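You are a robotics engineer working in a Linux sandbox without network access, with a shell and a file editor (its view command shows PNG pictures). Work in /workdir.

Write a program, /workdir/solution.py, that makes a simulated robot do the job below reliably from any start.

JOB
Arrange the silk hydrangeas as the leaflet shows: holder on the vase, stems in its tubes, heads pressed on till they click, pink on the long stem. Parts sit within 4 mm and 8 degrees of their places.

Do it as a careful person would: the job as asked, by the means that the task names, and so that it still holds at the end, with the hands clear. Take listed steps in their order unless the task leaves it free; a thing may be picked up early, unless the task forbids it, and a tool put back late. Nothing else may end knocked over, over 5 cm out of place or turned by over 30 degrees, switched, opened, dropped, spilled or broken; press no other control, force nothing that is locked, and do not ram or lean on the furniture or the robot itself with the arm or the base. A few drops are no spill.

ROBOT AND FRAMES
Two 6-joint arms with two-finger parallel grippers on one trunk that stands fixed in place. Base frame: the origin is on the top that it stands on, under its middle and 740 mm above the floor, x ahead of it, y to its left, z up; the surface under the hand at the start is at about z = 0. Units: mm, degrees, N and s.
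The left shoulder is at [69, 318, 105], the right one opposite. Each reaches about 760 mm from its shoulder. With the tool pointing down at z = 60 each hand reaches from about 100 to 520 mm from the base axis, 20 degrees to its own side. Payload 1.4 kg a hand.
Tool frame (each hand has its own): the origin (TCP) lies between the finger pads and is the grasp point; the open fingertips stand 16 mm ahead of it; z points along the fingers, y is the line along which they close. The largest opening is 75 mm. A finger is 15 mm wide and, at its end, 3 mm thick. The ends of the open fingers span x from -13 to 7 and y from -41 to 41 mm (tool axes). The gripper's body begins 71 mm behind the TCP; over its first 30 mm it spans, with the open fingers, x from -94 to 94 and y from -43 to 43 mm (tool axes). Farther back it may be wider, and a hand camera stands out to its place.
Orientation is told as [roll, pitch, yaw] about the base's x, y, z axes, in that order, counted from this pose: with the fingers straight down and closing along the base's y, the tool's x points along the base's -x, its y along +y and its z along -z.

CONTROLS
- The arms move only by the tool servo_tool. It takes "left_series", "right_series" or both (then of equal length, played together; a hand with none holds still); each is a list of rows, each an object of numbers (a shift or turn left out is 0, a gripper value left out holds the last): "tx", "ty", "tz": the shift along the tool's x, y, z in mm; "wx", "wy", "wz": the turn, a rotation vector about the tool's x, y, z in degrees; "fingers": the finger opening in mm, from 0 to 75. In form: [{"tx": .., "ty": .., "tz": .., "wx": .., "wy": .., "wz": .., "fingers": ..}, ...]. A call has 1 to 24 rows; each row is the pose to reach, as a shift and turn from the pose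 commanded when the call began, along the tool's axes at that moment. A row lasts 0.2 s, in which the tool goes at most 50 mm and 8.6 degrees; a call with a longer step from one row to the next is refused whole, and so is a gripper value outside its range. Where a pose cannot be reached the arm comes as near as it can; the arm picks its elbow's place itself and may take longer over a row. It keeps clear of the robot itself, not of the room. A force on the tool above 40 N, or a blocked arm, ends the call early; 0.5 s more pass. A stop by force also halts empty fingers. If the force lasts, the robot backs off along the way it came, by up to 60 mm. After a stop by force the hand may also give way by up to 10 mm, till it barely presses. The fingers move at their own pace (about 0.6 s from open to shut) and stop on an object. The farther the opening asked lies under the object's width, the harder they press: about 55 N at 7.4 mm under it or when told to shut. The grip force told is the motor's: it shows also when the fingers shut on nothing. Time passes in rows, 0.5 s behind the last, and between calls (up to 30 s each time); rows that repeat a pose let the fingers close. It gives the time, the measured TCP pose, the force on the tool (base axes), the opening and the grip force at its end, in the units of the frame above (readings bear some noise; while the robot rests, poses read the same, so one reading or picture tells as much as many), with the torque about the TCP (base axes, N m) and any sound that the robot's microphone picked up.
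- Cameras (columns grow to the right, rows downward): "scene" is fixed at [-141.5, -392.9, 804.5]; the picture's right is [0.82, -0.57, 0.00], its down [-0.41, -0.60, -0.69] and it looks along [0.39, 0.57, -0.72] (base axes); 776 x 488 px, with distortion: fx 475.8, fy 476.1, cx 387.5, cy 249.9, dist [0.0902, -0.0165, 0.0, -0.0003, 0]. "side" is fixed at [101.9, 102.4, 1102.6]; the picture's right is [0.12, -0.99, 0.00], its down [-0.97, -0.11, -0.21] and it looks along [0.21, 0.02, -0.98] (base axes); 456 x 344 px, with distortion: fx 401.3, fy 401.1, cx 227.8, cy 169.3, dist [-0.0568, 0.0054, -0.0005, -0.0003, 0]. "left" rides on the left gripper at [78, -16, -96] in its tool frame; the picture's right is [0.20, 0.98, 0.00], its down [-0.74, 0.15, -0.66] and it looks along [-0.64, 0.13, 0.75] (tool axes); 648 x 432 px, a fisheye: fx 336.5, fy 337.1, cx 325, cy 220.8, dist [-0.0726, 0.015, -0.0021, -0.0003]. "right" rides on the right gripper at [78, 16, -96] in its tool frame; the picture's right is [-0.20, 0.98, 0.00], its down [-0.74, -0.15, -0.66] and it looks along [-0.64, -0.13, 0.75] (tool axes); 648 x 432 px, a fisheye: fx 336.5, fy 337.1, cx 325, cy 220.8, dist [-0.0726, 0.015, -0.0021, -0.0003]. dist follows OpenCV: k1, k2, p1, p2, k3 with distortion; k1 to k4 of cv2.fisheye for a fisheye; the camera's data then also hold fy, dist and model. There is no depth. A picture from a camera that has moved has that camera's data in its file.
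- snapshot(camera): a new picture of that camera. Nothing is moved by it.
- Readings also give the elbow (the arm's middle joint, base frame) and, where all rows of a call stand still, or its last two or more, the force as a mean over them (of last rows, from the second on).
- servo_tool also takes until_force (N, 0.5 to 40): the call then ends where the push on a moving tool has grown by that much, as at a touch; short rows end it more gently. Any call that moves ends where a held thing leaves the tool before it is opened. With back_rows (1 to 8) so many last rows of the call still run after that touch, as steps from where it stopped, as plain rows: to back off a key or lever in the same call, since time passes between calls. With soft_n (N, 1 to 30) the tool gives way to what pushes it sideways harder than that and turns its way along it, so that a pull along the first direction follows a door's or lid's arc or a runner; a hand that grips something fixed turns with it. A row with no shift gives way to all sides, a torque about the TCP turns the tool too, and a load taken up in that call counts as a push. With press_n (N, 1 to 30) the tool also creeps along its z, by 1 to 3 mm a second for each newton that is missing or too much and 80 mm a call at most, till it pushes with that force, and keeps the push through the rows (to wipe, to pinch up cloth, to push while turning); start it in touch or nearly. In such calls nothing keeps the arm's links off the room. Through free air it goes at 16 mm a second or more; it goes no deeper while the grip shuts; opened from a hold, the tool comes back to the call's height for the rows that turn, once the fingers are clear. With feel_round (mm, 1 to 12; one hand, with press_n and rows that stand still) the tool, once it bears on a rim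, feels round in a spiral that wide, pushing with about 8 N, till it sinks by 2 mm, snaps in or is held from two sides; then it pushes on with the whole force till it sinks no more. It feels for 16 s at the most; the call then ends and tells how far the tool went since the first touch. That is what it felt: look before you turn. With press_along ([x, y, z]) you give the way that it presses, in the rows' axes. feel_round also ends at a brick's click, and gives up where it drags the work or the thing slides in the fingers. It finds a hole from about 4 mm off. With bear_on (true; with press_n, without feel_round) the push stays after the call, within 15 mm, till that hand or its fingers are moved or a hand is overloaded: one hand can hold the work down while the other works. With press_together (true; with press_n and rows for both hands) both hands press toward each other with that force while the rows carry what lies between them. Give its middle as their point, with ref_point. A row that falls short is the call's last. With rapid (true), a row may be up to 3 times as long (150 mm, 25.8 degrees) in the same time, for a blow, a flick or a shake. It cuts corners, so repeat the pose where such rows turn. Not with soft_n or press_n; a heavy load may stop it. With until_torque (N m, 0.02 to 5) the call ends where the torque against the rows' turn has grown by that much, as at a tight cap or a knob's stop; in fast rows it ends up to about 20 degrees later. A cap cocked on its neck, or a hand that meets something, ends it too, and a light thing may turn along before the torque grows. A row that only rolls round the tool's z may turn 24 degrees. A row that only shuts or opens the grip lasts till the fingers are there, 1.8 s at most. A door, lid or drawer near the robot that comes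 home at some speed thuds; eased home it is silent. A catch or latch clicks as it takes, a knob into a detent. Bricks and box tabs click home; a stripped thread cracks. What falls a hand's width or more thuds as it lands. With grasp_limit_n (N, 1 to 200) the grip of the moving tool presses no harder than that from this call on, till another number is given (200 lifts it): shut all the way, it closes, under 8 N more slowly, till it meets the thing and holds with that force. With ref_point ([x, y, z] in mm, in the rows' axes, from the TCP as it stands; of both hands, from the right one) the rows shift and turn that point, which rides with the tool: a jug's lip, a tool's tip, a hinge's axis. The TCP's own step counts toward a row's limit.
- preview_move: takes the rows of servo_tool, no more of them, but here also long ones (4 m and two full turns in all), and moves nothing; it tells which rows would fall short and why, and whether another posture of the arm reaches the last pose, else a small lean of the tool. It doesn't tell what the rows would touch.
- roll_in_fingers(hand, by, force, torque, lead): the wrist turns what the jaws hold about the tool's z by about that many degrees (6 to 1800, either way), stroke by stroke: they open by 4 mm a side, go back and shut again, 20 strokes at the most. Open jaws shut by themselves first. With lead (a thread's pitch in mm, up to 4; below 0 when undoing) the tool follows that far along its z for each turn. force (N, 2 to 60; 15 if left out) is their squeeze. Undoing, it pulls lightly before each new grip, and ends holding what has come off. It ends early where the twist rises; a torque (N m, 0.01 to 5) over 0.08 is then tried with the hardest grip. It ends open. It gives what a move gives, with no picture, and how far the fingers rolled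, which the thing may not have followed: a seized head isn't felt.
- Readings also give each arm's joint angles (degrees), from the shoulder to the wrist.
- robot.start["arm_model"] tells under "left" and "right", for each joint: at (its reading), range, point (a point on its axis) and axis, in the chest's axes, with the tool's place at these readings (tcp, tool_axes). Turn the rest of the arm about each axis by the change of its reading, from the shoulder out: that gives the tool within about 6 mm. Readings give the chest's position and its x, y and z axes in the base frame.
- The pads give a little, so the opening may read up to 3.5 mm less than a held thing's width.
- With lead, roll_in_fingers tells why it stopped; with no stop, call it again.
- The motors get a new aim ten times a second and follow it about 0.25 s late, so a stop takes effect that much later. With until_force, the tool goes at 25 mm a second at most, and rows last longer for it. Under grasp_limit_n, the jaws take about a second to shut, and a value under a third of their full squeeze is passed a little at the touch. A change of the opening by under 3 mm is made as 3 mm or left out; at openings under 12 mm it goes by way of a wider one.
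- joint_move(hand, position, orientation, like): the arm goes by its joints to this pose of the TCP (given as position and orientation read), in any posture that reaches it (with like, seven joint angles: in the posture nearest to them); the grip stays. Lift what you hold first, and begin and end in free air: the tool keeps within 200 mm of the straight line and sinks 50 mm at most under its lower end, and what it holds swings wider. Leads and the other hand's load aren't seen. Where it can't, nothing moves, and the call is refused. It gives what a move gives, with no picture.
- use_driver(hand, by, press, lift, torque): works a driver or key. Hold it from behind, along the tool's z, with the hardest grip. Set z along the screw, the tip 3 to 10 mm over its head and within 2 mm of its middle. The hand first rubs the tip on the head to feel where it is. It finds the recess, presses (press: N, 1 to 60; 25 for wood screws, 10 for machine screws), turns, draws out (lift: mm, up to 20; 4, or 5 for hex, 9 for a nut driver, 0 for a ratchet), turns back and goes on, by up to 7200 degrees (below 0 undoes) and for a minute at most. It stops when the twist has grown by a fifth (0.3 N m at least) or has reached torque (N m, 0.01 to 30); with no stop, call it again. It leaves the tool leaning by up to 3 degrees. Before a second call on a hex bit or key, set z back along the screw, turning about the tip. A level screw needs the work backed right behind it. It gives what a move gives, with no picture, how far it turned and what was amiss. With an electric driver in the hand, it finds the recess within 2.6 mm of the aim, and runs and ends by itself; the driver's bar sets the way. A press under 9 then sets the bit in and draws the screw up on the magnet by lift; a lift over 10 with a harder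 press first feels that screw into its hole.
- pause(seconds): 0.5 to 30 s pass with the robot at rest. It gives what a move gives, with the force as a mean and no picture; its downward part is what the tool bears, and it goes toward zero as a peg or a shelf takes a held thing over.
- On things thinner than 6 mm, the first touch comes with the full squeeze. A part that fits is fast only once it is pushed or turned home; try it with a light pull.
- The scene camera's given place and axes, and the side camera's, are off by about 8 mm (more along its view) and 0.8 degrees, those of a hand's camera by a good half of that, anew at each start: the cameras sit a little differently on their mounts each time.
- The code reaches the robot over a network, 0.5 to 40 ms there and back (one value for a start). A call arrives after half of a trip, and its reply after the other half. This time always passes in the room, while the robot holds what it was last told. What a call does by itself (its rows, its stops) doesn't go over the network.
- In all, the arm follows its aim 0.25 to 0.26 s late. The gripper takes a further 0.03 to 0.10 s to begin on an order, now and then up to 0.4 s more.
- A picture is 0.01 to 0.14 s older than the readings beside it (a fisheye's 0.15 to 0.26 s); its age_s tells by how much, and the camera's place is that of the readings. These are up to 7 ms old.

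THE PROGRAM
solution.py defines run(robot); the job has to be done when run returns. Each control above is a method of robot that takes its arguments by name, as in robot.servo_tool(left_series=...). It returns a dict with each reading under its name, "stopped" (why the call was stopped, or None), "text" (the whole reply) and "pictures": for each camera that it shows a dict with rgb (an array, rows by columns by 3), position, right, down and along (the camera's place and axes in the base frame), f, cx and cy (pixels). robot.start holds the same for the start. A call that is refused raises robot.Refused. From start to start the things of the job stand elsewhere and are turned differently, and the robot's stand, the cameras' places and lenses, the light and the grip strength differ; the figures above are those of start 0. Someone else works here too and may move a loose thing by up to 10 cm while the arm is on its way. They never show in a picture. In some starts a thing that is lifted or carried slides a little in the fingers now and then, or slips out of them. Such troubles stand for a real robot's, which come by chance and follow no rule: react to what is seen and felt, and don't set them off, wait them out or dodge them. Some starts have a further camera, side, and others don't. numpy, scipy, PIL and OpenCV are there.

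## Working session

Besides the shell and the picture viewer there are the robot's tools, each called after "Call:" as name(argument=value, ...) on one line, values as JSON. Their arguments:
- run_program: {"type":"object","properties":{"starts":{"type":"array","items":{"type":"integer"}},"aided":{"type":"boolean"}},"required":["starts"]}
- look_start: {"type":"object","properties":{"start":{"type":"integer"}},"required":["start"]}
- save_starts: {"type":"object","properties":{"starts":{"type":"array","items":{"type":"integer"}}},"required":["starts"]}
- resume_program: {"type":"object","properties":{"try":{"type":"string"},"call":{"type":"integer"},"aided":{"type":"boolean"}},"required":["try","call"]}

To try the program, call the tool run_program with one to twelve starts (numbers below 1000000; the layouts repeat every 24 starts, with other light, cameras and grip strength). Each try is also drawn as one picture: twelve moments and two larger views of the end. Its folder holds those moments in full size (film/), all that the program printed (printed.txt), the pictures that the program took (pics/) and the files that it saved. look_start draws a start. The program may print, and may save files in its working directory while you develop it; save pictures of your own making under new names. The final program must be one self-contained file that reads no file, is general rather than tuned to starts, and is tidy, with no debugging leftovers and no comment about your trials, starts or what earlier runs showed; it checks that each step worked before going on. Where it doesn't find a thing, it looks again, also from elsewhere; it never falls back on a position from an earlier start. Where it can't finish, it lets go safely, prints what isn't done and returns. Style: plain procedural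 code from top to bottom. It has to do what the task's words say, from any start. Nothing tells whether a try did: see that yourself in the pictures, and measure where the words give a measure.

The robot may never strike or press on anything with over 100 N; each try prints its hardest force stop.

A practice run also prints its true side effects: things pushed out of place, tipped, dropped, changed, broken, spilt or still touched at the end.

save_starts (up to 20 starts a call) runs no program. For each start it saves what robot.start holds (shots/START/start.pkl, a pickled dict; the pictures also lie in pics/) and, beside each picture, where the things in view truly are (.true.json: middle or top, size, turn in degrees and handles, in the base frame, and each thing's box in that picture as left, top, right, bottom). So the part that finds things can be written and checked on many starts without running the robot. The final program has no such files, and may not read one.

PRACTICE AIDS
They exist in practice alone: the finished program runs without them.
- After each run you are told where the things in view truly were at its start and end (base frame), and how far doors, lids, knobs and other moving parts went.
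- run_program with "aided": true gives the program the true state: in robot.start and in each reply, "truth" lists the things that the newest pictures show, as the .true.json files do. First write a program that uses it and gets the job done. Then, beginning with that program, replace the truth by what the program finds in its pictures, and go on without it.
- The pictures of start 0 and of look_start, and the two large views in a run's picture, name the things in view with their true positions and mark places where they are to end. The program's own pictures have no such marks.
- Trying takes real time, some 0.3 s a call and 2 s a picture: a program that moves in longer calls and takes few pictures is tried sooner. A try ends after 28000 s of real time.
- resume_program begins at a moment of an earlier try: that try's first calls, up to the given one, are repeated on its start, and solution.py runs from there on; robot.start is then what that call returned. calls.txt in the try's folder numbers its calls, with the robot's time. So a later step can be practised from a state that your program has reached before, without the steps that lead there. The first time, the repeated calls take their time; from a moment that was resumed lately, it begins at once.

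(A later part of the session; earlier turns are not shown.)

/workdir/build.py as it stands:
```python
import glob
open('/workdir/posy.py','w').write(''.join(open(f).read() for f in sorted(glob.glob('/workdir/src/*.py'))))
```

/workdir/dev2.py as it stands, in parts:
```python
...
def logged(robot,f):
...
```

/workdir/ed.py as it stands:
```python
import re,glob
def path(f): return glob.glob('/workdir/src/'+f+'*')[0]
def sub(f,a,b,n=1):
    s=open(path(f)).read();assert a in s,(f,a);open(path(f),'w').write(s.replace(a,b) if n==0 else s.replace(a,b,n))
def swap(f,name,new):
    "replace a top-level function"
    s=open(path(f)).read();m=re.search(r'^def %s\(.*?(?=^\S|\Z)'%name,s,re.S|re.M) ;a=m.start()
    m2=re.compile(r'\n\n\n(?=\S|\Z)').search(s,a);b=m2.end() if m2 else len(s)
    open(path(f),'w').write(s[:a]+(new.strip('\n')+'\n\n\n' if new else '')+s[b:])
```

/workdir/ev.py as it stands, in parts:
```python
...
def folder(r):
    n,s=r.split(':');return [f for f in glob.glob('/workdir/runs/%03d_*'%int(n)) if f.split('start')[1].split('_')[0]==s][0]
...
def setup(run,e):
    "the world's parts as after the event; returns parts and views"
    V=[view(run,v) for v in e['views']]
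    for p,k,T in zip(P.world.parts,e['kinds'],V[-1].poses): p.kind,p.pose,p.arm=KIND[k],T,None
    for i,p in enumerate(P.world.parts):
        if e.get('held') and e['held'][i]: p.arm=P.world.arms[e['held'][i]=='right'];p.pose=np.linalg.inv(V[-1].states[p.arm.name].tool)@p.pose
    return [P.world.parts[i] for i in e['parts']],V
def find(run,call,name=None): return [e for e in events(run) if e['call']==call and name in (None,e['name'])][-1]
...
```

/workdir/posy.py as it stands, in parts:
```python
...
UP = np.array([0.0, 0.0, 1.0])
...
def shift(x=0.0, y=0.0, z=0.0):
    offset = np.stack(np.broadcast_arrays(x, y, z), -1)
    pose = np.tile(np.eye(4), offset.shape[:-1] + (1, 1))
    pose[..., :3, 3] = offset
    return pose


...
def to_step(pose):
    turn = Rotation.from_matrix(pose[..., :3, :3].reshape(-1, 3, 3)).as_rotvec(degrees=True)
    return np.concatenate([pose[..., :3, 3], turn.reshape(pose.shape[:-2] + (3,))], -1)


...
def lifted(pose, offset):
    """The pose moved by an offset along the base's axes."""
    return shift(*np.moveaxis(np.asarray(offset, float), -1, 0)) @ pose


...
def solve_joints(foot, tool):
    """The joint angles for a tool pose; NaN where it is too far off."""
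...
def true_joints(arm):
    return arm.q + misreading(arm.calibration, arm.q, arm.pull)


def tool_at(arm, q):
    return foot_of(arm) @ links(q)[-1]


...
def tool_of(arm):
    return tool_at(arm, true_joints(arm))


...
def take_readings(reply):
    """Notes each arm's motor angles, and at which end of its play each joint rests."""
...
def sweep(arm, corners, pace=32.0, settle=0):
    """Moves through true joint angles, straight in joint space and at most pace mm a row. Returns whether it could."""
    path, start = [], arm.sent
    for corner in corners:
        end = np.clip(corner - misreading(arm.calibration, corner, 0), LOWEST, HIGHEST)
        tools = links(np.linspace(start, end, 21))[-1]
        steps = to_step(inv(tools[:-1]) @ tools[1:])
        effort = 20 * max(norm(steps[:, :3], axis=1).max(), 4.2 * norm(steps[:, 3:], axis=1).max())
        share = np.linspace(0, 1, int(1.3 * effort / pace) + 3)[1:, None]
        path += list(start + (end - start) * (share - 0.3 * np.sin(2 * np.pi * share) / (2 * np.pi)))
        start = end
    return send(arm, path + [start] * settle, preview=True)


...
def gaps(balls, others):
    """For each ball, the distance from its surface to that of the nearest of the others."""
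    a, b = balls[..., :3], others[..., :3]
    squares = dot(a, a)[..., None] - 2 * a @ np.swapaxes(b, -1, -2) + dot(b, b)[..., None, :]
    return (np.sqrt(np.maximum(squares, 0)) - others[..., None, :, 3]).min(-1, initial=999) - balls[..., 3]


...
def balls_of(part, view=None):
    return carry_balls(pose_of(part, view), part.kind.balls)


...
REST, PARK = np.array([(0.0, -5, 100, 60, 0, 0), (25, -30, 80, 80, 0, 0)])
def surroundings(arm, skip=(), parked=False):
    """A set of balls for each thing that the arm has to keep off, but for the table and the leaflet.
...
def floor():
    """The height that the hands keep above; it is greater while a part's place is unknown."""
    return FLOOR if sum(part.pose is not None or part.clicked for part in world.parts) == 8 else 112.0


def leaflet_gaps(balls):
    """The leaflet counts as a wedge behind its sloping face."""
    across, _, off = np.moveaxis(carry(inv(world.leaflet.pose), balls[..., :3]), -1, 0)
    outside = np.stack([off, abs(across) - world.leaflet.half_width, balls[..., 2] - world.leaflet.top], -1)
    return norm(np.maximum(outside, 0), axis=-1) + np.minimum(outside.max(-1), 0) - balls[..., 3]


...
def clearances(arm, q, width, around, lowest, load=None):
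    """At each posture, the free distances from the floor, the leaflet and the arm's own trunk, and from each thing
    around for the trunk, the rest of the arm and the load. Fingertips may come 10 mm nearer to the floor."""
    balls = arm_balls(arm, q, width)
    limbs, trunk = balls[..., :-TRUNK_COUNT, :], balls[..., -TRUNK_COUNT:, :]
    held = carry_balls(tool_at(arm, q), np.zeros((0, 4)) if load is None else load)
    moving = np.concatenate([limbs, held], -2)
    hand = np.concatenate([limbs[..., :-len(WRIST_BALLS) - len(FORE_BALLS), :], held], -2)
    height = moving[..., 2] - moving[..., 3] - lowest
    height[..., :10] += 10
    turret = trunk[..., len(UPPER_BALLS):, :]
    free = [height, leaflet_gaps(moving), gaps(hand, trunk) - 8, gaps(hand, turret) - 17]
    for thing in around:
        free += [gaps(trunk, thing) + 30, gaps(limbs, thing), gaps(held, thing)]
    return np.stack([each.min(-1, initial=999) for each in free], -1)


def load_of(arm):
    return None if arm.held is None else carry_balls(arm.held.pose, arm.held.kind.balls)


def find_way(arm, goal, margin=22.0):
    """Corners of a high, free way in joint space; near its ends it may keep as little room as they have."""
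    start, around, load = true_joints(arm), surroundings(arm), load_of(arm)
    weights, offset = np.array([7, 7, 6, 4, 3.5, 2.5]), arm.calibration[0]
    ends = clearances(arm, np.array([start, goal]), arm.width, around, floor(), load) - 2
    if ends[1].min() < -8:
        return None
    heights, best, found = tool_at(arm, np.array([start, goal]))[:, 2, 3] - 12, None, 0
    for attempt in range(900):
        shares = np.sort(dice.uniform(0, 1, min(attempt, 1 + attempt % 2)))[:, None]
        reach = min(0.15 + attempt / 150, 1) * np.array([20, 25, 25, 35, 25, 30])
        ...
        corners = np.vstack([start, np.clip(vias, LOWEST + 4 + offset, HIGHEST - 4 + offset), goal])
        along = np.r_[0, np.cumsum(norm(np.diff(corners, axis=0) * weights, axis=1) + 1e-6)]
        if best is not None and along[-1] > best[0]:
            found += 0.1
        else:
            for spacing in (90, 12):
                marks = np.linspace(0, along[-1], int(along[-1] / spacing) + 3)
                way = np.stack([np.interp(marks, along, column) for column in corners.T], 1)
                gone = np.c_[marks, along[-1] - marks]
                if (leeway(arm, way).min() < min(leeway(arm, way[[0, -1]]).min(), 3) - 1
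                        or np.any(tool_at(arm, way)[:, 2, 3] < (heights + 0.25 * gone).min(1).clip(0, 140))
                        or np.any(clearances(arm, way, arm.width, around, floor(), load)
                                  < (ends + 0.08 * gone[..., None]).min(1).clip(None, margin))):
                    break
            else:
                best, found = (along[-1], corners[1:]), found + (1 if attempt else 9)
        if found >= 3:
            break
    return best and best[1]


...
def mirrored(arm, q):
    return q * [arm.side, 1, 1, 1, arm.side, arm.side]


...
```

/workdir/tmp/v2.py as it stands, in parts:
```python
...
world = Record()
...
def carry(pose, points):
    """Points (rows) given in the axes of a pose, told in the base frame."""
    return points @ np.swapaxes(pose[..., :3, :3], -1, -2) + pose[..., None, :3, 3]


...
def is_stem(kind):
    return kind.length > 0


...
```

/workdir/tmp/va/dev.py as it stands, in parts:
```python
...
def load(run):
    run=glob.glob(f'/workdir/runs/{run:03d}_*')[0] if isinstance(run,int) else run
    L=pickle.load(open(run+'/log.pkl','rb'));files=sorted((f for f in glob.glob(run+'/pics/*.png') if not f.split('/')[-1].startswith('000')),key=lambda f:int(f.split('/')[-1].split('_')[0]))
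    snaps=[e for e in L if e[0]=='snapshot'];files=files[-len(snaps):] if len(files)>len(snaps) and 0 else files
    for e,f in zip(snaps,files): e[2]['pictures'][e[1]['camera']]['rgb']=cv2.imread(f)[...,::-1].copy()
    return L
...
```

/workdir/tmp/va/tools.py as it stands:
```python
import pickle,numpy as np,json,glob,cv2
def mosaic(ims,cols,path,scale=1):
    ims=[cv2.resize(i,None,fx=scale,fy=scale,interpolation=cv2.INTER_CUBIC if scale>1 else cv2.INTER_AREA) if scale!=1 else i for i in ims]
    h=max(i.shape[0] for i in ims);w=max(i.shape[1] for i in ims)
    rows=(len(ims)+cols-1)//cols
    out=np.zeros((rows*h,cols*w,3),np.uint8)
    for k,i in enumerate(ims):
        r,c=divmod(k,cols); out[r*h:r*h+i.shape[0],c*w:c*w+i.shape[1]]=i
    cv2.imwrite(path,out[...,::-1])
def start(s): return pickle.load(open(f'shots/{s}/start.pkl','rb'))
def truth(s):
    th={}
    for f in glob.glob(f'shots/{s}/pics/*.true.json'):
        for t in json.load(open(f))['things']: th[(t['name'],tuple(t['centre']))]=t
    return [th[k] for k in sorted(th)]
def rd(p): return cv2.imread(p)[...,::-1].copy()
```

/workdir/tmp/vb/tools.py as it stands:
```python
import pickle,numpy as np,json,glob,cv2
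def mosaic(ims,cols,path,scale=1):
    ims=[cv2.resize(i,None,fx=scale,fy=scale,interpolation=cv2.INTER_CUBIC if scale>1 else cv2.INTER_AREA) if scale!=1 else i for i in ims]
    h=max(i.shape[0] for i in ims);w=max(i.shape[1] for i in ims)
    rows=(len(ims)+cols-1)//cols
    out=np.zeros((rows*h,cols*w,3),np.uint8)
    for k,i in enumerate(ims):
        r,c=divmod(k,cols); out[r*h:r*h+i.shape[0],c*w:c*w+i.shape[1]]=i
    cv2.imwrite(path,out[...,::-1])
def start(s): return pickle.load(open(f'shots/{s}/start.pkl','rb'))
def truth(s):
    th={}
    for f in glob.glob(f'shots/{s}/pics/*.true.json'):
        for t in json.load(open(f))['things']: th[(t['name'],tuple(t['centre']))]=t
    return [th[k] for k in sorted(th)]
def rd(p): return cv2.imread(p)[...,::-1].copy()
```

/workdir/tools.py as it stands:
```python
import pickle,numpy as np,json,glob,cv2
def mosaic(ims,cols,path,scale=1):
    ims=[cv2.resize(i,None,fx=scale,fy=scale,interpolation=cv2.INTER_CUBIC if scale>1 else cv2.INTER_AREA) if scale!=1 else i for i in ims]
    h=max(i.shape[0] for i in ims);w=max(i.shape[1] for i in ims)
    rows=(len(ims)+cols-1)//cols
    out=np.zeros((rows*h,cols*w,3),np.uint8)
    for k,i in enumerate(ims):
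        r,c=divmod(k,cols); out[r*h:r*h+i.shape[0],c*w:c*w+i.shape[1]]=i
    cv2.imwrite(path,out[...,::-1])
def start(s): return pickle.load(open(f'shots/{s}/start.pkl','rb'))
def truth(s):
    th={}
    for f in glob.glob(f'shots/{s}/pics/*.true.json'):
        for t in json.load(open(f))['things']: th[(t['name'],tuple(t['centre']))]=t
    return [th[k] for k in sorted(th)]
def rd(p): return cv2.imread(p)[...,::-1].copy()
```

View /workdir/tmp/m.png

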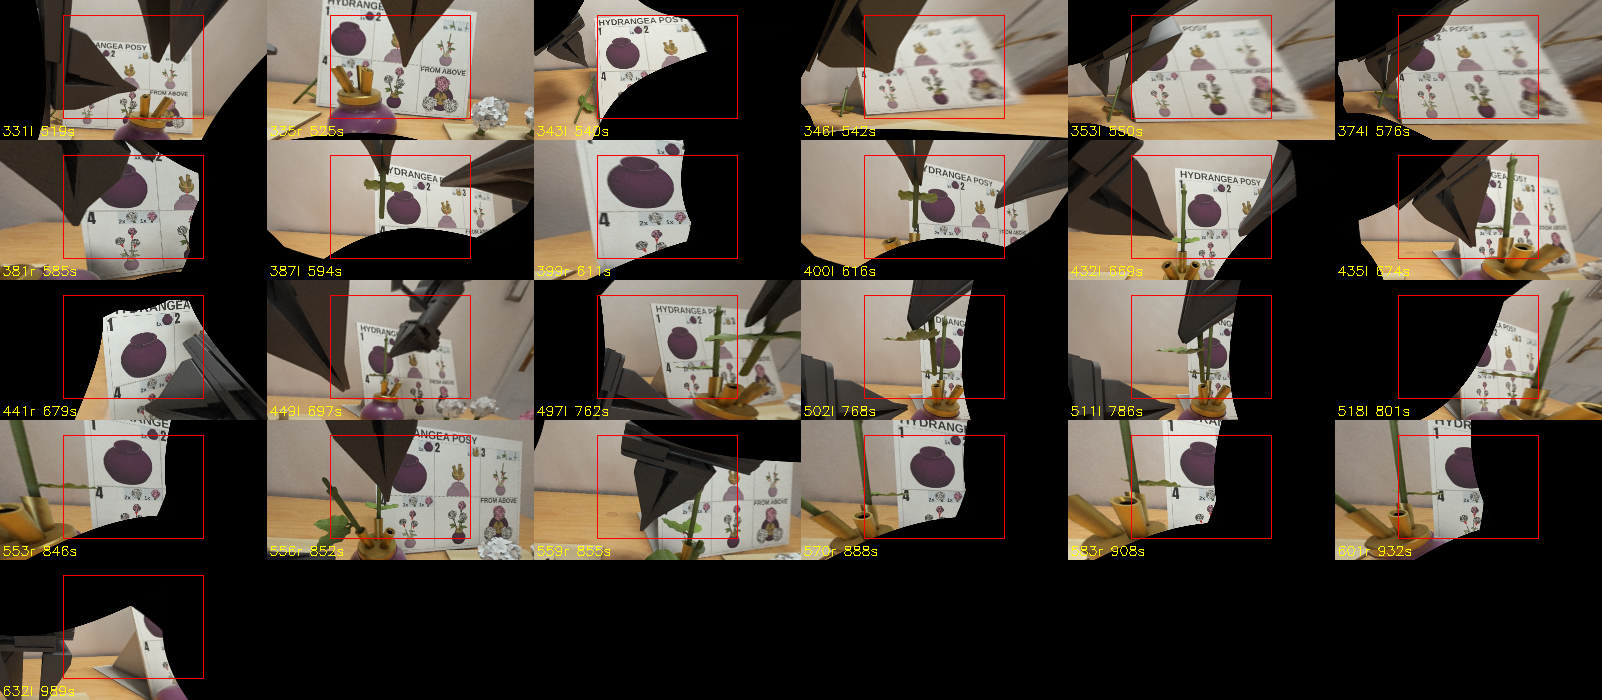

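```bash
cd /workdir && sed -n '350,388p' runs/032_start9618/calls.txt | tr '\n' ';'; python - <<'EOF'
import tools
r='runs/032_start9618/pics/'
tools.mosaic([tools.rd(r+f) for f in ('343_left.png','353_left.png','374_left.png','381_right.png')],2,'tmp/m.png')
EOF
cat dev_solution.py; grep -n "^def " dev2.py
```

```text
350 547.6 s servo_tool;351 548.8 s servo_tool;352 549.9 s servo_tool;353 549.9 s snapshot;354 550.2 s preview_move;355 554.5 s servo_tool;356 554.5 s snapshot;357 554.6 s snapshot;358 557.1 s servo_tool;359 558.2 s servo_tool;360 559.4 s servo_tool;361 560.5 s servo_tool;362 561.7 s servo_tool;363 562.8 s servo_tool;364 564.0 s servo_tool;365 565.1 s servo_tool;366 566.3 s servo_tool;367 567.6 s servo_tool;368 568.8 s servo_tool;369 569.9 s servo_tool;370 571.1 s servo_tool;371 572.2 s servo_tool;372 573.3 s servo_tool;373 574.7 s servo_tool;374 575.8 s servo_tool;375 577.0 s servo_tool;376 578.1 s servo_tool;377 579.6 s servo_tool;378 581.0 s servo_tool;379 582.3 s servo_tool;380 583.9 s servo_tool;381 585.2 s servo_tool;382 586.6 s servo_tool;383 587.7 s servo_tool;384 588.9 s servo_tool;385 590.4 s servo_tool;386 590.4 s preview_move;387 594.1 s servo_tool;388 594.2 s snapshot;import sys;sys.path.insert(0,'/workdir')
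import dev2,posy
def run(robot): dev2.logged(robot,posy.run)
8:def say(*a): print('%5.0f %4d'%(state.t,state.calls),'  '*depth[0]+' '.join(map(str,a)),file=trace)
21:def brief(x):
31:def where(p):
34:def keep(name,parts,views):
37:def wrap(name,enter=False,after=None):
52:def moved(p,before):
55:def a_snap(r,a,b): r.number=state.calls
56:def a_confirm(r,a,b): keep('confirm',[a[0]],a[1]);return ' '.join(notes)+' => '+moved(a[0],b)+(notes.clear() or '')
58:def a_like(r,a,b): notes.append('(fit %.2f cov %.2f)'%(getattr(a[0],'fit',0),r))
59:def a_measure(r,a,b):
62:def a_hold(r,a,b):
64:def install_hooks():
69:def checkpoint(name):
75:def restore(path,robot):
81:def logged(robot,f):
94:def resume(robot,spec,call):
110:def carry_on(spec,call):
121:def with_drops(plan):
130:def start_number(): return int(os.getcwd().split('start')[-1].split('_')[0]) if 'start' in os.getcwd() else -1
```

View /workdir/tmp/m.png

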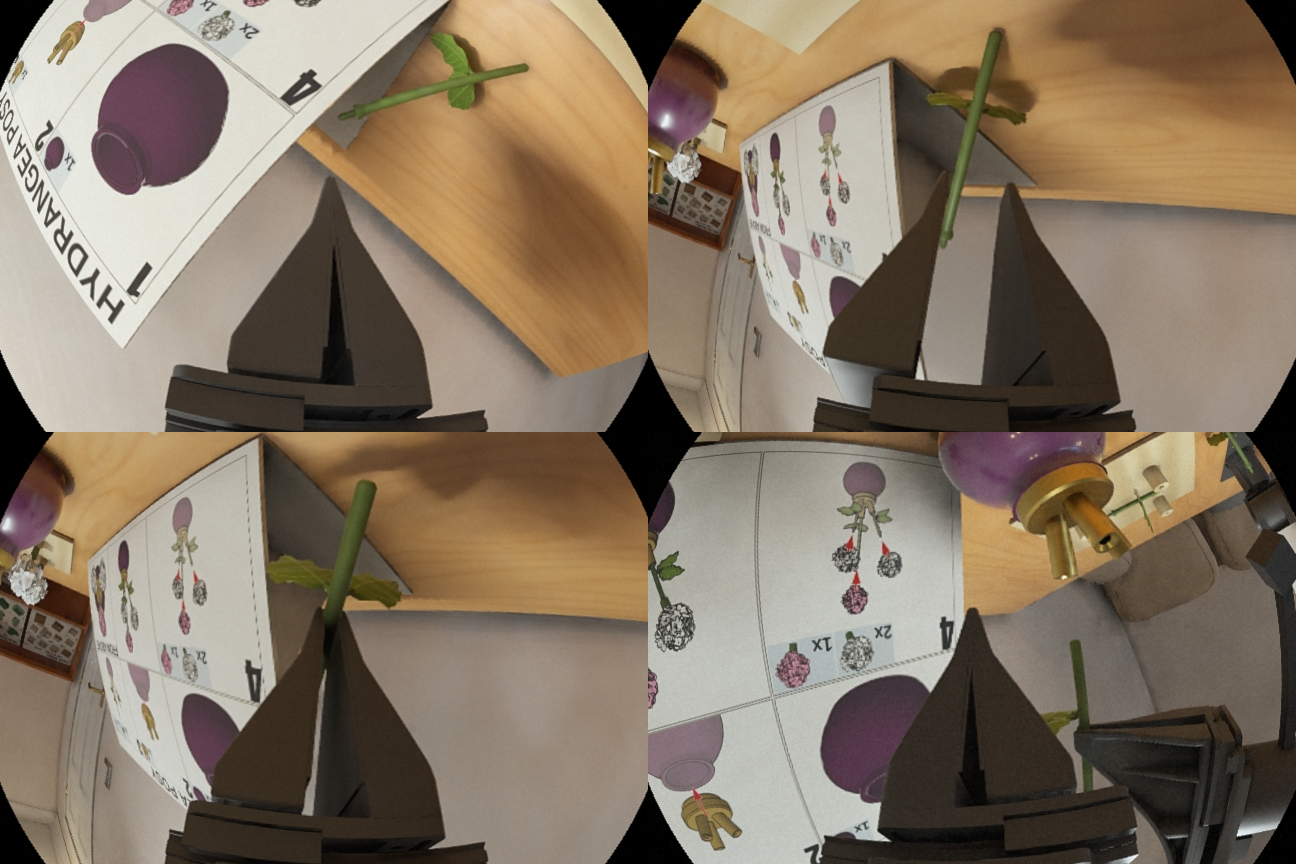

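```bash
cd /workdir && sed -n 1,130p dev2.py
```

```text
"tracing wrapper for development runs"
import os;os.environ['OMP_NUM_THREADS']='1';os.environ['OPENBLAS_NUM_THREADS']='1'
import pickle,time,sys,traceback,copy,resource,numpy as np,cv2
cv2.setNumThreads(1)
import posy as P
np.set_printoptions(precision=1,suppress=True,linewidth=200)
W=P.world;trace=open('trace.txt','w',buffering=1);events=[];depth=[0];state=P.Record(t=0,calls=0,pics=0,truth=None)
def say(*a): print('%5.0f %4d'%(state.t,state.calls),'  '*depth[0]+' '.join(map(str,a)),file=trace)
class Logger:
    def __init__(s,robot): s.r=robot;s.start=robot.start;s.Refused=robot.Refused;s.log=[];s.spent=0
    def __getattr__(s,name):
        def f(**k):
            t=time.time();r=getattr(s.r,name)(**k);s.spent+=time.time()-t;state.calls+=1;state.t=r.get('t',state.t)
            rr=dict(r);rr['pictures']={c:{a:b for a,b in v.items() if a!='rgb'} for c,v in r.get('pictures',{}).items()}
            s.log.append((name,k,rr,[a.sent for a in W.arms]))
            if name=='servo_tool' and sys._getframe(2).f_code.co_name=='press': h=next(iter(k))[:-7];say('push',np.array(r[h+'_position']),np.array(r[h+'_force']))
            if name=='snapshot': state.pics+=1;state.truth=r.get('truth')
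            if r.get('stopped') or any(w in r['text'] for w in ('heard','out of reach')): say('!!',r.get('stopped'),'|',' '.join(l for l in r['text'].split('\n') if not l.startswith(('left','right','chest','t:','stops so')))[:300])
            return r
        return f
def brief(x):
    if isinstance(x,P.Record):
        if hasattr(x,'kind'): return '<%s %d>'%(x.kind.name,[p is x for p in W.parts].index(True))
        if hasattr(x,'mount'): return x.name
        if hasattr(x,'rgb'): return 'v%d%s'%(x.number,x.arm.name[0])
        if hasattr(x,'grip'): return 'plan(%s cost %.1f grip %s)'%(x.arm.name,x.cost,P.to_step(x.grip))
    if isinstance(x,np.ndarray): return str(x) if x.size<8 else '.'
    if isinstance(x,(list,tuple)): return '['+' '.join(map(brief,x))+']' if len(x)<6 else '[..]'
    if isinstance(x,(float,np.floating)): return '%.2f'%x
    return str(x)
def where(p):
    if p.pose is None: return 'none'
    T=P.pose_of(p);return '%s az %.0f tilt %.1f%s'%(T[:3,3],np.degrees(np.arctan2(T[1,2],T[0,2])),P.angle(T[:3,2],P.UP),'')
def keep(name,parts,views):
    events.append(dict(name=name,t=state.t,call=state.calls,parts=[[p is x for p in W.parts].index(True) for x in parts],kinds=[p.kind.name for p in W.parts],held=[p.arm and p.arm.name for p in W.parts],truth=state.truth,
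        views=[dict(number=v.number,arm=v.arm.name,camera=v.camera,lens=v.lens,focal=v.focal,centre=v.centre,states=copy.deepcopy(v.states),poses=[None if p.pose is None else P.pose_of(p,v) for p in W.parts]) for v in views]))
def wrap(name,enter=False,after=None):
    if not hasattr(P,name): return
    f=getattr(P,name)
    def g(*a,**k):
        if enter: say(name,*map(brief,a));depth[0]+=1
        t=time.process_time();before=[p.pose for p in W.parts] if hasattr(W,'parts') else []
        try: r=f(*a,**k)
        except P.Setback as e:
            say(name,'SETBACK',e);raise
        finally: depth[0]-=enter
        extra=after(r,a,before) if after else ''
        t=time.process_time()-t
        if extra is not None and (not enter or r is not None or extra): say(name,*(() if enter else [brief(x) for x in a if brief(x)!='.']),'' if r is None else '-> '+brief(r),extra,'(%.0fs)'%t if t>1.5 else '')
        return r
    setattr(P,name,g)
def moved(p,before):
    b=before[[q is p for q in W.parts].index(True)]
    return where(p)+('' if b is None or p.pose is None else ' moved %s'%P.to_step(np.linalg.inv(b)@p.pose))
def a_snap(r,a,b): r.number=state.calls
def a_confirm(r,a,b): keep('confirm',[a[0]],a[1]);return ' '.join(notes)+' => '+moved(a[0],b)+(notes.clear() or '')
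notes=[]
def a_like(r,a,b): notes.append('(fit %.2f cov %.2f)'%(getattr(a[0],'fit',0),r))
def a_measure(r,a,b):
    if len(a[0])<2: return None
    keep('measure',a[0],a[1]);return ' ; '.join(moved(p,b)+' fit %.2f'%p.fit for p in a[0])
def a_hold(r,a,b):
    if depth[0]>1 and len(a)>1: say('hold',a[0].name,'width %.1f'%a[0].width)
def install_hooks():
    wrap('snapshot',after=a_snap);wrap('confirm',after=a_confirm);wrap('coverage',after=a_like);wrap('measure',after=a_measure);wrap('hold',after=a_hold)
    wrap('search',after=lambda r,a,b:where(a[0]));wrap('creep',after=lambda r,a,b:'F %s'%np.array(W.readings[a[0].name+'_force']));wrap('misfit')
    wrap('choose',after=lambda r,a,b:None if sys._getframe(2).f_code.co_name=='stopover' else '');wrap('reset_command');wrap('keep_apart',after=lambda r,a,b:str(W.gap));wrap('lose');wrap('make_room',after=lambda r,a,b:None if r else 'PARKED');wrap('press');wrap('find_way',after=lambda r,a,b:'NO WAY' if r is None else None)
    for n in 'take_stock identify install locate take lift lay_down put_in line_up sight press_on draw_back stopover plan_for twist locate_vase clear_hands'.split(): wrap(n,True)
def checkpoint(name):
    r=W.robot;W.robot=None
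    saved=[(p,getattr(p,'views',[])) for p in W.parts]
    for p,_ in saved: p.views=[]
    pickle.dump((W,P.dice.bit_generator.state,state.calls),open(f'ck_{state.calls}.pkl','wb'));W.robot=r;say('checkpoint',name)
    for p,v in saved: p.views=v
def restore(path,robot):
    w,d,state.calls=pickle.load(open(path,'rb'));W.__dict__.update(w.__dict__);W.robot=robot;P.dice.bit_generator.state=d
    import ev;kinds=ev.KIND
    for p in W.parts: p.kind=kinds[p.kind.name];p.__dict__.setdefault('place',None);p.__dict__.setdefault('offers',0)
    W.__dict__.setdefault('gap',10.)
    for a in W.arms: a.__dict__.setdefault('cast',0.)
def logged(robot,f):
    install_hooks();L=Logger(robot);t0=time.time();inner=P.install
    def install(part,*a):
        W.count=getattr(W,'count',0);checkpoint([p is part for p in W.parts].index(True));W.count+=1
        try: return inner(part,*a)
        finally: save()
    def save(): pickle.dump(L.log,open('log.pkl','wb'));pickle.dump(events,open('events.pkl','wb'))
    P.install=install
    try: f(L)
    except P.Setback as e: print("GAVE UP",e)
    except Exception: traceback.print_exc(file=sys.stdout,limit=-3)
    finally:
        save();print('calls',state.calls,'pics',state.pics,'real %.0f robot %.0f cpu %.0f mem %d'%(time.time()-t0,L.spent,time.process_time(),resource.getrusage(0).ru_maxrss/1e3))
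def resume(robot,spec,call):
    "the world as it was after a call of an earlier whole run"
    import glob,ev
    run=ev.folder(spec);L=ev.log(run);first=int(open(run+'/first.txt').read()) if os.path.exists(run+'/first.txt') else 0
    cks=[(int(l.split()[1]),l.split()[-1]) for l in open(run+'/trace.txt') if ' checkpoint ' in l and int(l.split()[1])<=call]
    path=f'{run}/ck_{cks[-1][0]}.pkl' if cks else open(run+'/from.txt').read();restore(path,robot);at=state.calls
    open('from.txt','w').write(path);open('first.txt','w').write(str(call))
    for n,k,r,s in L[max(at-first,0):call-first]:
        if 'left_position' in r: P.take_readings(r)
    if call>at:
        for a,s in zip(W.arms,L[call-first][3]): a.sent=s
        e=[e for e in ev.events(run) if e['call']<=call][-1];v=e['views'][-1]
        for p,T,h in zip(W.parts,v['poses'],e['held']):
            p.pose,p.arm=T,None
            if h: p.arm=W.arms[h=='right'];p.arm.held=p;p.pose=np.linalg.inv(v['states'][h].tool)@T
    state.calls=call
def carry_on(spec,call):
    "a program that goes on from a checkpoint"
    def go(robot):
        resume(robot,spec,call);inner=P.install;skip=[W.count]
        def install(*a):
            if skip[0]: skip[0]-=1
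            else: inner(*a)
        P.install=install;lv=P.locate_vase;P.locate_vase=lambda:None if skip[0] else lv()
        P.set_up=P.take_stock=lambda *a:None;P.look_round=lambda:None;P.run(robot)
    return go

def with_drops(plan):
    "practice only: opens the fingers part way along a carry; plan maps a part's index to the share of the way"
    inner=P.sweep
    def sweep(arm,way,pace=32.,settle=0):
        k=None if arm.held is None else [p is arm.held for p in W.parts].index(True)
        if k not in plan: return inner(arm,way,pace,settle)
        q=P.true_joints(arm);share=plan.pop(k);inner(arm,[q+share*(way[0]-q)],pace,0);say('DROP',k,P.core_of(arm.held))
        P.hold(arm,2,fingers=75);P.hold(arm,1,fingers=0);raise P.Setback('dropped on purpose')
    P.sweep=sweep
def start_number(): return int(os.getcwd().split('start')[-1].split('_')[0]) if 'start' in os.getcwd() else -1
```

```bash
cd /workdir && cat > solution.py <<'EOF'
import sys;sys.path.insert(0,'/workdir')
import dev2,posy
def run(robot):
    inner=posy.line_up
    def line_up(part,turn):
        if posy.is_stem(part.kind): raise RuntimeError('enough')
        return inner(part,turn)
    posy.line_up=line_up
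    dev2.logged(robot,posy.run)
EOF
```

```text
(no output)
```

Call:
run_program(starts=[9618], aided=true)

```text
start 9618: the program ran to its end; ended at 537 s after 341 calls; force stops 0; side effects: posy stem0 is still touched; picture: runs/033_start9618/film.png
truly, at the start (base frame, mm): posy vase middle [327.0, -50.0, 40.0], turned -171.0 degrees; stem holder middle [149.0, -411.0, 32.0], turned -97.0 degrees; long flower stem middle [519.0, 162.0, 31.0], turned -43.0 degrees; short flower stem middle [282.0, 221.0, 29.0], turned -100.0 degrees; short flower stem middle [123.0, 150.0, 19.0], turned 109.0 degrees; hydrangea head middle [234.0, -406.0, 56.0], turned -85.0 degrees; hydrangea head middle [344.0, -272.0, 56.0], turned -85.0 degrees; hydrangea head middle [353.0, -397.0, 56.0], turned -85.0 degrees; parts board middle [295.0, 215.0, 17.0], turned -90.0 degrees; parts board middle [288.0, -337.0, 15.0], turned -85.0 degrees; leaflet middle [547.0, -76.0, 133.0], turned -93.0 degrees
truly, at the end (base frame, mm): posy vase middle [327.0, -50.0, 40.0], turned -171.0 degrees; stem holder middle [327.0, -50.0, 97.0], turned 153.0 degrees; long flower stem middle [399.0, -45.0, 208.0], turned 4.0 degrees; short flower stem middle [282.0, 221.0, 29.0], turned -100.0 degrees; short flower stem middle [123.0, 150.0, 19.0], turned 109.0 degrees; hydrangea head middle [234.0, -406.0, 56.0], turned -85.0 degrees; hydrangea head middle [344.0, -272.0, 56.0], turned -85.0 degrees; hydrangea head middle [353.0, -397.0, 56.0], turned -85.0 degrees; leaflet middle [547.0, -76.0, 133.0], turned -93.0 degrees; parts board middle [295.0, 215.0, 17.0], turned -90.0 degrees; parts board middle [288.0, -337.0, 15.0], turned -85.0 degrees
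Traceback (most recent call last):
  File "/workdir/posy.py", line 1730, in put_in
    goal = line_up(part, inv(part.support.pose @ part.seat) @ plan.goal)
  File "/workdir/dev2.py", line 43, in g
    try: r=f(*a,**k)
           ~^^^^^^^^
  File "solution.py", line 6, in line_up
    if posy.is_stem(part.kind): raise RuntimeError('enough')
                                ^^^^^^^^^^^^^^^^^^^^^^^^^^^^
RuntimeError: enough
calls 341 pics 71 real 1036 robot 956 cpu 82 mem 443
```

```bash
cd /workdir && cp tmp/v2.py solution.py && cat > t64.py <<'EOF'
import sys,ev,glob,os,numpy as np,posy as P
from posy import *
np.set_printoptions(precision=1,suppress=True,linewidth=200)
import tools
for run in sorted(glob.glob('runs/02[5679]_*'))+glob.glob('runs/033_*'):
    try: ev.world(run)
    except Exception as e: continue
    s=int(run.split('start')[1])%24;t=[t for t in tools.truth(s) if t['name']=='leaflet']
    if not t: continue
    t=t[0];L=world.leaflet.pose;c=np.array(t['centre']);loc=carry(inv(L),c[None])[0]
    print(run,'centre in model',loc,'yaw err %.1f'%(np.degrees(np.arctan2(L[1,0],L[0,0]))-t['yaw']),'elev %.1f'%np.degrees(np.arcsin(L[2,2])),t['size'])
EOF
python t64.py; ./tr.sh 33:9618 290 345 | cut -c1-200
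```

```text
runs/025_start1 centre in model [  8.2   9.5 -25.8] yaw err 0.7 elev 30.8 [420.0, 193.0, 265.0]
runs/025_start10 centre in model [-21.2   8.4   3.3] yaw err -2.4 elev 30.4 [420.0, 193.0, 265.0]
runs/025_start17 centre in model [  4.8  10.8 -14. ] yaw err 0.5 elev 30.7 [420.0, 193.0, 265.0]
runs/025_start20 centre in model [ -6.9  25.2 -18.3] yaw err -0.4 elev 31.1 [420.0, 193.0, 265.0]
runs/025_start3 centre in model [  2.8  15.6 -11.3] yaw err 1.1 elev 30.7 [420.0, 193.0, 265.0]
runs/025_start4 centre in model [-0.3 -1.3 -6.9] yaw err 0.2 elev 31.2 [420.0, 193.0, 265.0]
runs/025_start5 centre in model [ 15.5   9.9 -22.4] yaw err 1.0 elev 30.9 [420.0, 193.0, 265.0]
runs/026_start18 centre in model [-32.1   0.  -14.4] yaw err -4.0 elev 30.0 [420.0, 193.0, 265.0]
runs/026_start26 centre in model [ 3.2  8.9 -0.9] yaw err 0.7 elev 30.5 [420.0, 193.0, 265.0]
runs/026_start30 centre in model [-14.4  16.1 -15.1] yaw err -1.6 elev 30.9 [420.0, 193.0, 265.0]
runs/026_start31 centre in model [ 12.1  26.4 -23.4] yaw err 1.7 elev 30.9 [420.0, 193.0, 265.0]
runs/026_start35 centre in model [ 3.8 18.5 -9. ] yaw err -0.0 elev 30.7 [420.0, 193.0, 265.0]
runs/026_start36 centre in model [-21.1  19.6 -13.3] yaw err -2.4 elev 31.0 [420.0, 193.0, 265.0]
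runs/026_start38 centre in model [-16.1  14.6 -15.4] yaw err -1.5 elev 30.5 [420.0, 193.0, 265.0]
runs/026_start43 centre in model [ 16.8  -3.6 -13.2] yaw err 1.1 elev 30.7 [420.0, 193.0, 265.0]
runs/027_start16 centre in model [-13.9  18.2 -15.4] yaw err -1.2 elev 30.6 [420.0, 193.0, 265.0]
runs/027_start21 centre in model [  6.5   4.1 -20.3] yaw err 0.9 elev 31.2 [420.0, 193.0, 265.0]
runs/027_start22 centre in model [-9.8  2.7  0.5] yaw err -1.1 elev 30.5 [420.0, 193.0, 265.0]
runs/027_start23 centre in model [ 7.3 -2.2 -9.6] yaw err 1.0 elev 30.9 [420.0, 193.0, 265.0]
runs/027_start30 centre in model [-13.2  14.9 -14.8] yaw err -1.6 elev 31.0 [420.0, 193.0, 265.0]
runs/027_start36 centre in model [-21.8  23.  -12.6] yaw err -2.5 elev 31.0 [420.0, 193.0, 265.0]
runs/029_start29 centre in model [ 15.8   7.3 -22.4] yaw err 1.0 elev 30.9 [420.0, 193.0, 265.0]
runs/029_start36 centre in model [-21.2  23.  -13.2] yaw err -2.5 elev 31.0 [420.0, 193.0, 265.0]
runs/029_start38 centre in model [-16.6  12.4 -14.4] yaw err -1.5 elev 30.5 [420.0, 193.0, 265.0]
runs/029_start56 centre in model [  1.6  22.6 -20.5] yaw err 0.2 elev 31.0 [420.0, 193.0, 265.0]
runs/029_start59 centre in model [ 3.5  5.3 -8.6] yaw err -0.0 elev 30.8 [420.0, 193.0, 265.0]
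runs/029_start61 centre in model [  1.1   0.1 -16.2] yaw err -0.3 elev 31.1 [420.0, 193.0, 265.0]
runs/029_start67 centre in model [ 16.6   3.9 -12.6] yaw err 1.1 elev 30.8 [420.0, 193.0, 265.0]
runs/029_start70 centre in model [-10.    4.1  -0.2] yaw err -0.7 elev 30.6 [420.0, 193.0, 265.0]
runs/033_start9618 centre in model [-33.5  -4.  -15.1] yaw err -4.1 elev 30.1 [420.0, 193.0, 265.0]
 290 hold right width 0.0
 296 confirm <holder 1> [v293r v296l] 4 -> True (fit 0.70 cov 0.97) => [331.9 -71.1 79.7] az 156 tilt 0.8 moved [-0.6 -1.7 -4.7 -1.6 -1.4 0.3] 
 296 confirm <vase 0> [v293r v296l] 4 -> True (fit 0.63 cov 0.98) => [330.4 -71.5 80.8] az 39 tilt 0.0 moved [0.1 -0.2 0.4 -0. -0. -0.] 
 296 measure [<holder 1> <vase 0>] [v293r v296l] 1.50 [332.2 -71.2 79.4] az 152 tilt 0.9 moved [-0.2 -0.3 -0.3 -0. 0.1 0.1] fit 0.71 ; [331. -71.5 80.4] az 67 tilt 0.0 moved [0.7 -0. -0.4 -0. 0. 0.] f
 296 misfit <holder 1> -> [1.2 1. 0.9 0.] 
 296 choose <stem 7> -> plan(left cost 2.5 grip [62.7 -0. 4.7 -6.7 -88.1 6.9]) 
 296 choose <stem 5> -> plan(right cost 2.2 grip [61.1 -0. 13.8 3.3 -96.4 -3.]) 
 296 choose <stem 6> -> plan(left cost 6.5 grip [67.1 -0. 7.4 101.1 -34.8 -108.6]) 
 296 checkpoint 7
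 296 install <stem 7> <holder 1> .
 298 misfit <stem 7> -> [296.2 48.4 39.8 37.1] 
 298 locate <stem 7>
 308 confirm <stem 7> [v303l v308l] -> True (fit 0.91 cov 0.99) => [490.3 174.4 -0.3] az -46 tilt 49.6 moved [0.7 0.1 -0. -0.3 0. -1.3] 
 308 misfit <stem 7> -> [296.3 48.8 39.8 38.7] 
 308 misfit <stem 7> -> [296.3 48.8 39.8 38.7] 
 308 plan_for <stem 7>
 308 choose <stem 7> -> plan(left cost 2.0 grip [60.6 -0. -6.5 -17.8 -79.4 20.9]) (3s)
 308 plan_for -> plan(left cost 2.0 grip [60.6 -0. -6.5 -17.8 -79.4 20.9]) (3s)
 308 take <stem 7> plan(left cost 2.0 grip [60.6 -0. -6.5 -17.8 -79.4 20.9])
 313 hold left width 21.8
 314 confirm <stem 7> [v303l v308l v314l] 1 -> True (fit 0.91 cov 0.97) (fit 0.89 cov 0.99) => [491. 174.4 -0.4] az -46 tilt 49.5 moved [0.3 0.6 0.2 0.1 -0.1 0.3] 
 323 creep left -> [0.9 0.5 -0.3 0. 0.1 0.1] F [-0.9 1.2 1.6] 
 324 hold left width 5.1
 324 lift <stem 7>
 334 creep left 6 2 -> [-0.2 -0.5 -0.7 -0.3 -0.1 0.2] F [-0.3 0.3 -2.9] 
 335 confirm <stem 7> [v335l] 1.50 -> True (fit 0.80 cov 0.96) => [489.4 177.2 52.] az -46 tilt 50.0 moved [-2.2 1.1 -1.3 0.4 0.6 2.2] 
 335 choose <stem 7> None 2.00 -> plan(left cost 0.8 grip [61.6 -0.2 -8.7 -19.3 -78.4 22.8]) 
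 335 put_in <stem 7> plan(left cost 0.8 grip [61.6 -0.2 -8.7 -19.3 -78.4 22.8])
 341 line_up <stem 7> .
```

```bash
cd /workdir && cat > t65.py <<'EOF'
"the carry of the long stem in 32:9618, with the world of run 33"
import sys,ev,glob,os,json,time,numpy as np,posy as P
from posy import *
np.set_printoptions(precision=1,suppress=True,linewidth=220)
run=ev.folder('33:9618');ev.world(run);L=ev.log(run);take_readings(L[333][2])
e=ev.find(run,314,'confirm');parts,V=ev.setup(run,e);stem=parts[0]
arm,r=world.arms;r.q=mirrored(r,PARK);r.claim=arm.claim=np.zeros((0,4))
def motors(n):
    j=json.load(open('runs/032_start9618/pics/%d_left.json'%n));cam=np.eye(4);cam[:3]=np.c_[j['right'],j['down'],j['along'],j['position']]
    cam[:3,:3]=Rotation.from_matrix(cam[:3,:3]).as_matrix()
    return solve_joints(shift(60,300,105),cam@inv(arm.mount))
arm.pull=np.zeros(6);arm.q=motors(387);goal=true_joints(arm);arm.q=motors(374);arm.width=5;start=true_joints(arm)
print(start,goal,'lying',leaflet_gaps(balls_of(stem)).min(),'tip in leaflet axes',carry(inv(world.leaflet.pose),carry(stem.pose,np.array([[0,0,135.]]))))
stem.pose=inv(tool_of(arm))@lifted(stem.pose,52*UP);stem.arm=arm;arm.held=stem;print('grip',to_step(stem.pose))
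def profile(way):
    c=np.vstack([start,way]);q=np.vstack([np.linspace(a,b,200) for a,b in zip(c,c[1:])]);T=tool_at(arm,q)
    tip=carry(T@stem.pose,np.array([[0,0,133.]]))[:,0];s=np.r_[0,np.cumsum(norm(np.diff(tip,axis=0),axis=1))]
    g=clearances(arm,q,5,surroundings(arm),10,load_of(arm))[:,1];loc=carry(inv(world.leaflet.pose),tip)
    k=np.searchsorted(s,[0,5,10,20,30,45,60,80,100,150,200]).clip(0,len(s)-1);cross=np.argmax(loc[:,2]>0)
    return '%s tip crosses face plane %.1f outside the edge'%(g[k],abs(loc[cross,0])-210)
print('straight',profile([goal]))
for k in range(int(sys.argv[1])):
    t=time.time();way=find_way(arm,goal);print(None if way is None else (len(way),profile(way)),'%.1fs'%(time.time()-t))
EOF
python t65.py 12
```

```text
[-10.9  30.2  77.7  43.6  29.6  30.7] [-64.    9.8 100.3   7.6 -50.5 -25.2] lying -3.8060879209907683 tip in leaflet axes [[-210.3  -47.   -32. ]]
grip [ 56.9   0.6  10.6  -4.9 -91.2   5.7]
straight [ -3.8  -7.7  -7.8  -8.8  -9.5 -12.2 -19.8 -21.7 -13.1  12.8  45.7] tip crosses face plane -50.7 outside the edge
(2, '[ -3.8  -2.9   0.9   6.7  13.1  10.7  11.4  27.7  44.5  89.  135.3] tip crosses face plane -2.9 outside the edge') 0.5s
(2, '[-3.8 -3.5  0.4  5.5 12.6 14.8 14.8 24.5 24.5 26.6 45.4] tip crosses face plane -1.1 outside the edge') 0.4s
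(2, '[-3.8 -5.  -3.  -0.6  2.8  7.8 13.1 21.6 26.  18.6 30.6] tip crosses face plane -1.2 outside the edge') 0.2s
(2, '[ -3.8  -3.3   1.2  10.1  19.3  25.9  35.9  54.9  76.  120.6  93.2] tip crosses face plane -1.9 outside the edge') 0.4s
(2, '[-3.8 -4.8 -3.7 -0.4  1.4  7.2 10.2 10.  12.6 42.  62.7] tip crosses face plane -3.7 outside the edge') 0.3s
(2, '[-3.8 -4.5 -2.8  1.5  4.4 10.7 18.  19.4 22.5 30.7 37.6] tip crosses face plane -1.0 outside the edge') 0.3s
(2, '[-3.8 -4.6 -1.8  4.5 10.7 20.9 25.9 31.  25.5 35.2 55.7] tip crosses face plane -3.3 outside the edge') 0.2s
(3, '[-3.8 -4.3 -3.   0.7  2.6  8.7 10.2  7.4  8.  36.4 68.9] tip crosses face plane -2.9 outside the edge') 0.4s
(2, '[-3.8 -4.8 -4.3 -1.6  0.1  4.8 10.3 13.  15.8 34.5 64.1] tip crosses face plane -1.4 outside the edge') 0.5s
(3, '[-3.8 -4.7 -1.7  1.4  6.5  7.5  4.3  7.8 21.3 52.  46.7] tip crosses face plane -3.3 outside the edge') 0.4s
(2, '[-3.8 -1.5  0.8  5.2  9.9 16.9 23.1 31.9 40.4 64.3 37.6] tip crosses face plane 10.9 outside the edge') 0.4s
(2, '[-3.8 -4.2 -4.1 -2.7 -3.2 -2.8 -0.3  3.5  8.5 23.5 38.2] tip crosses face plane 0.2 outside the edge') 0.3s
```

```bash
cd /workdir && cat > tmp/e105.py <<'EOF'
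from ed import *
swap('50', 'leaflet_gaps', '''def leaflet_gaps(balls, solid=True):
    """The leaflet counts as a wedge behind its sloping face, or else as that face alone."""
    across, _, off = np.moveaxis(carry(inv(world.leaflet.pose), balls[..., :3]), -1, 0)
    outside = np.stack([off if solid else abs(off), abs(across) - world.leaflet.half_width,
                        balls[..., 2] - world.leaflet.top], -1)
    return norm(np.maximum(outside, 0), axis=-1) + np.minimum(outside.max(-1), 0) - balls[..., 3]
''')
sub('50', 'free = [height, leaflet_gaps(moving), gaps(hand', 'free = [height, leaflet_gaps(moving), leaflet_gaps(moving, False), gaps(hand')
sub('50', '''    """Corners of a high, free way in joint space; near its ends it may keep as little room as they have."""
''', '''    """Corners of a high, free way in joint space.

    Near its ends it may keep as little room as they have, but it gains the first 12 mm as fast as it can.
    """
''')
sub('50', '''                gone = np.c_[marks, along[-1] - marks]
''', '''                gone = np.c_[marks, along[-1] - marks]
                needed = np.maximum(*((ends + rate * gone[..., None]).min(1).clip(None, most)
                                      for rate, most in ((0.08, margin), (0.5 - attempt / 1500, 12))))
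''')
sub('50', '''                        or np.any(clearances(arm, way, arm.width, around, floor(), load)
                                  < (ends + 0.08 * gone[..., None]).min(1).clip(None, margin))):
''', '''                        or np.any(clearances(arm, way, arm.width, around, floor(), load) < needed)):
''')
EOF
PYTHONPATH=/workdir python tmp/e105.py && python build.py && awk 'length>120' posy.py; python t65.py 16
```

```text
[-10.9  30.2  77.7  43.6  29.6  30.7] [-64.    9.8 100.3   7.6 -50.5 -25.2] lying -3.8060879209907683 tip in leaflet axes [[-210.3  -47.   -32. ]]
grip [ 56.9   0.6  10.6  -4.9 -91.2   5.7]
straight [ -3.8  -7.7  -7.8  -8.8  -9.5 -12.2 -19.8 -21.7 -13.1  12.8  45.7] tip crosses face plane -50.7 outside the edge
(3, '[ -3.8   0.8   4.2  12.3  19.4  31.2  43.4  58.3  75.  115.2 157.5] tip crosses face plane 31.5 outside the edge') 1.3s
(3, '[ -3.8   0.4   3.1   8.7  13.7  22.3  29.8  41.5  53.6  84.4 116.9] tip crosses face plane 15.2 outside the edge') 1.2s
(2, '[ -3.8   1.4   5.3  14.6  22.7  36.4  48.9  66.1  83.8 128.5 166.5] tip crosses face plane 48.4 outside the edge') 0.7s
(2, '[-3.8 -2.3 -0.8  1.4  4.5  8.5 12.6 17.7 23.8 38.5 64.9] tip crosses face plane 56.0 outside the edge') 2.1s
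(2, '[-3.8  0.1  2.7  9.3 14.8 24.5 33.2 45.  56.  76.4 99.3] tip crosses face plane 156.5 outside the edge') 1.0s
(3, '[-3.8 -1.3  1.2  5.9 10.8 18.1 24.8 34.2 43.3 65.9 95.1] tip crosses face plane 67.0 outside the edge') 1.9s
(3, '[ -3.8  -1.1   1.7   6.5  11.3  19.1  26.2  36.5  46.   71.2 103.6] tip crosses face plane 53.2 outside the edge') 1.4s
(2, '[ -3.8  -0.4   3.    9.9  15.7  25.3  35.2  49.4  63.   99.3 133.4] tip crosses face plane 27.9 outside the edge') 1.5s
(2, '[ -3.8  -0.4   2.2   8.5  14.1  22.9  32.   43.5  54.3  74.2 106.7] tip crosses face plane 87.0 outside the edge') 1.3s
(3, '[ -3.8  -0.7   2.5   8.9  14.8  23.2  31.6  42.6  53.3  80.9 109.1] tip crosses face plane 48.9 outside the edge') 0.7s
(2, '[-3.8 -0.9  1.1  5.2  9.3 15.6 22.  30.  37.2 56.4 75.2] tip crosses face plane 55.8 outside the edge') 1.1s
(3, '[ -3.8  -0.4   2.4   8.6  14.9  23.8  32.2  44.1  55.5  85.9 117.3] tip crosses face plane 27.0 outside the edge') 0.7s
(3, '[-3.8 -1.2  1.4  5.4  8.5 12.8 18.4 25.2 32.3 50.9 72.1] tip crosses face plane 17.2 outside the edge') 1.7s
(3, '[ -3.8  -0.3   3.2   8.6  15.9  23.4  32.9  46.7  58.8  87.3 115.4] tip crosses face plane 145.3 outside the edge') 1.9s
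(2, '[ -3.8   1.6   6.2  15.5  26.   39.6  54.5  73.7  92.3 126.9 157.1] tip crosses face plane 89.0 outside the edge') 0.6s
(2, '[ -3.8   0.8   5.6  14.7  23.3  35.7  48.6  57.   65.4  87.3 109.2] tip crosses face plane 96.0 outside the edge') 1.3s
```

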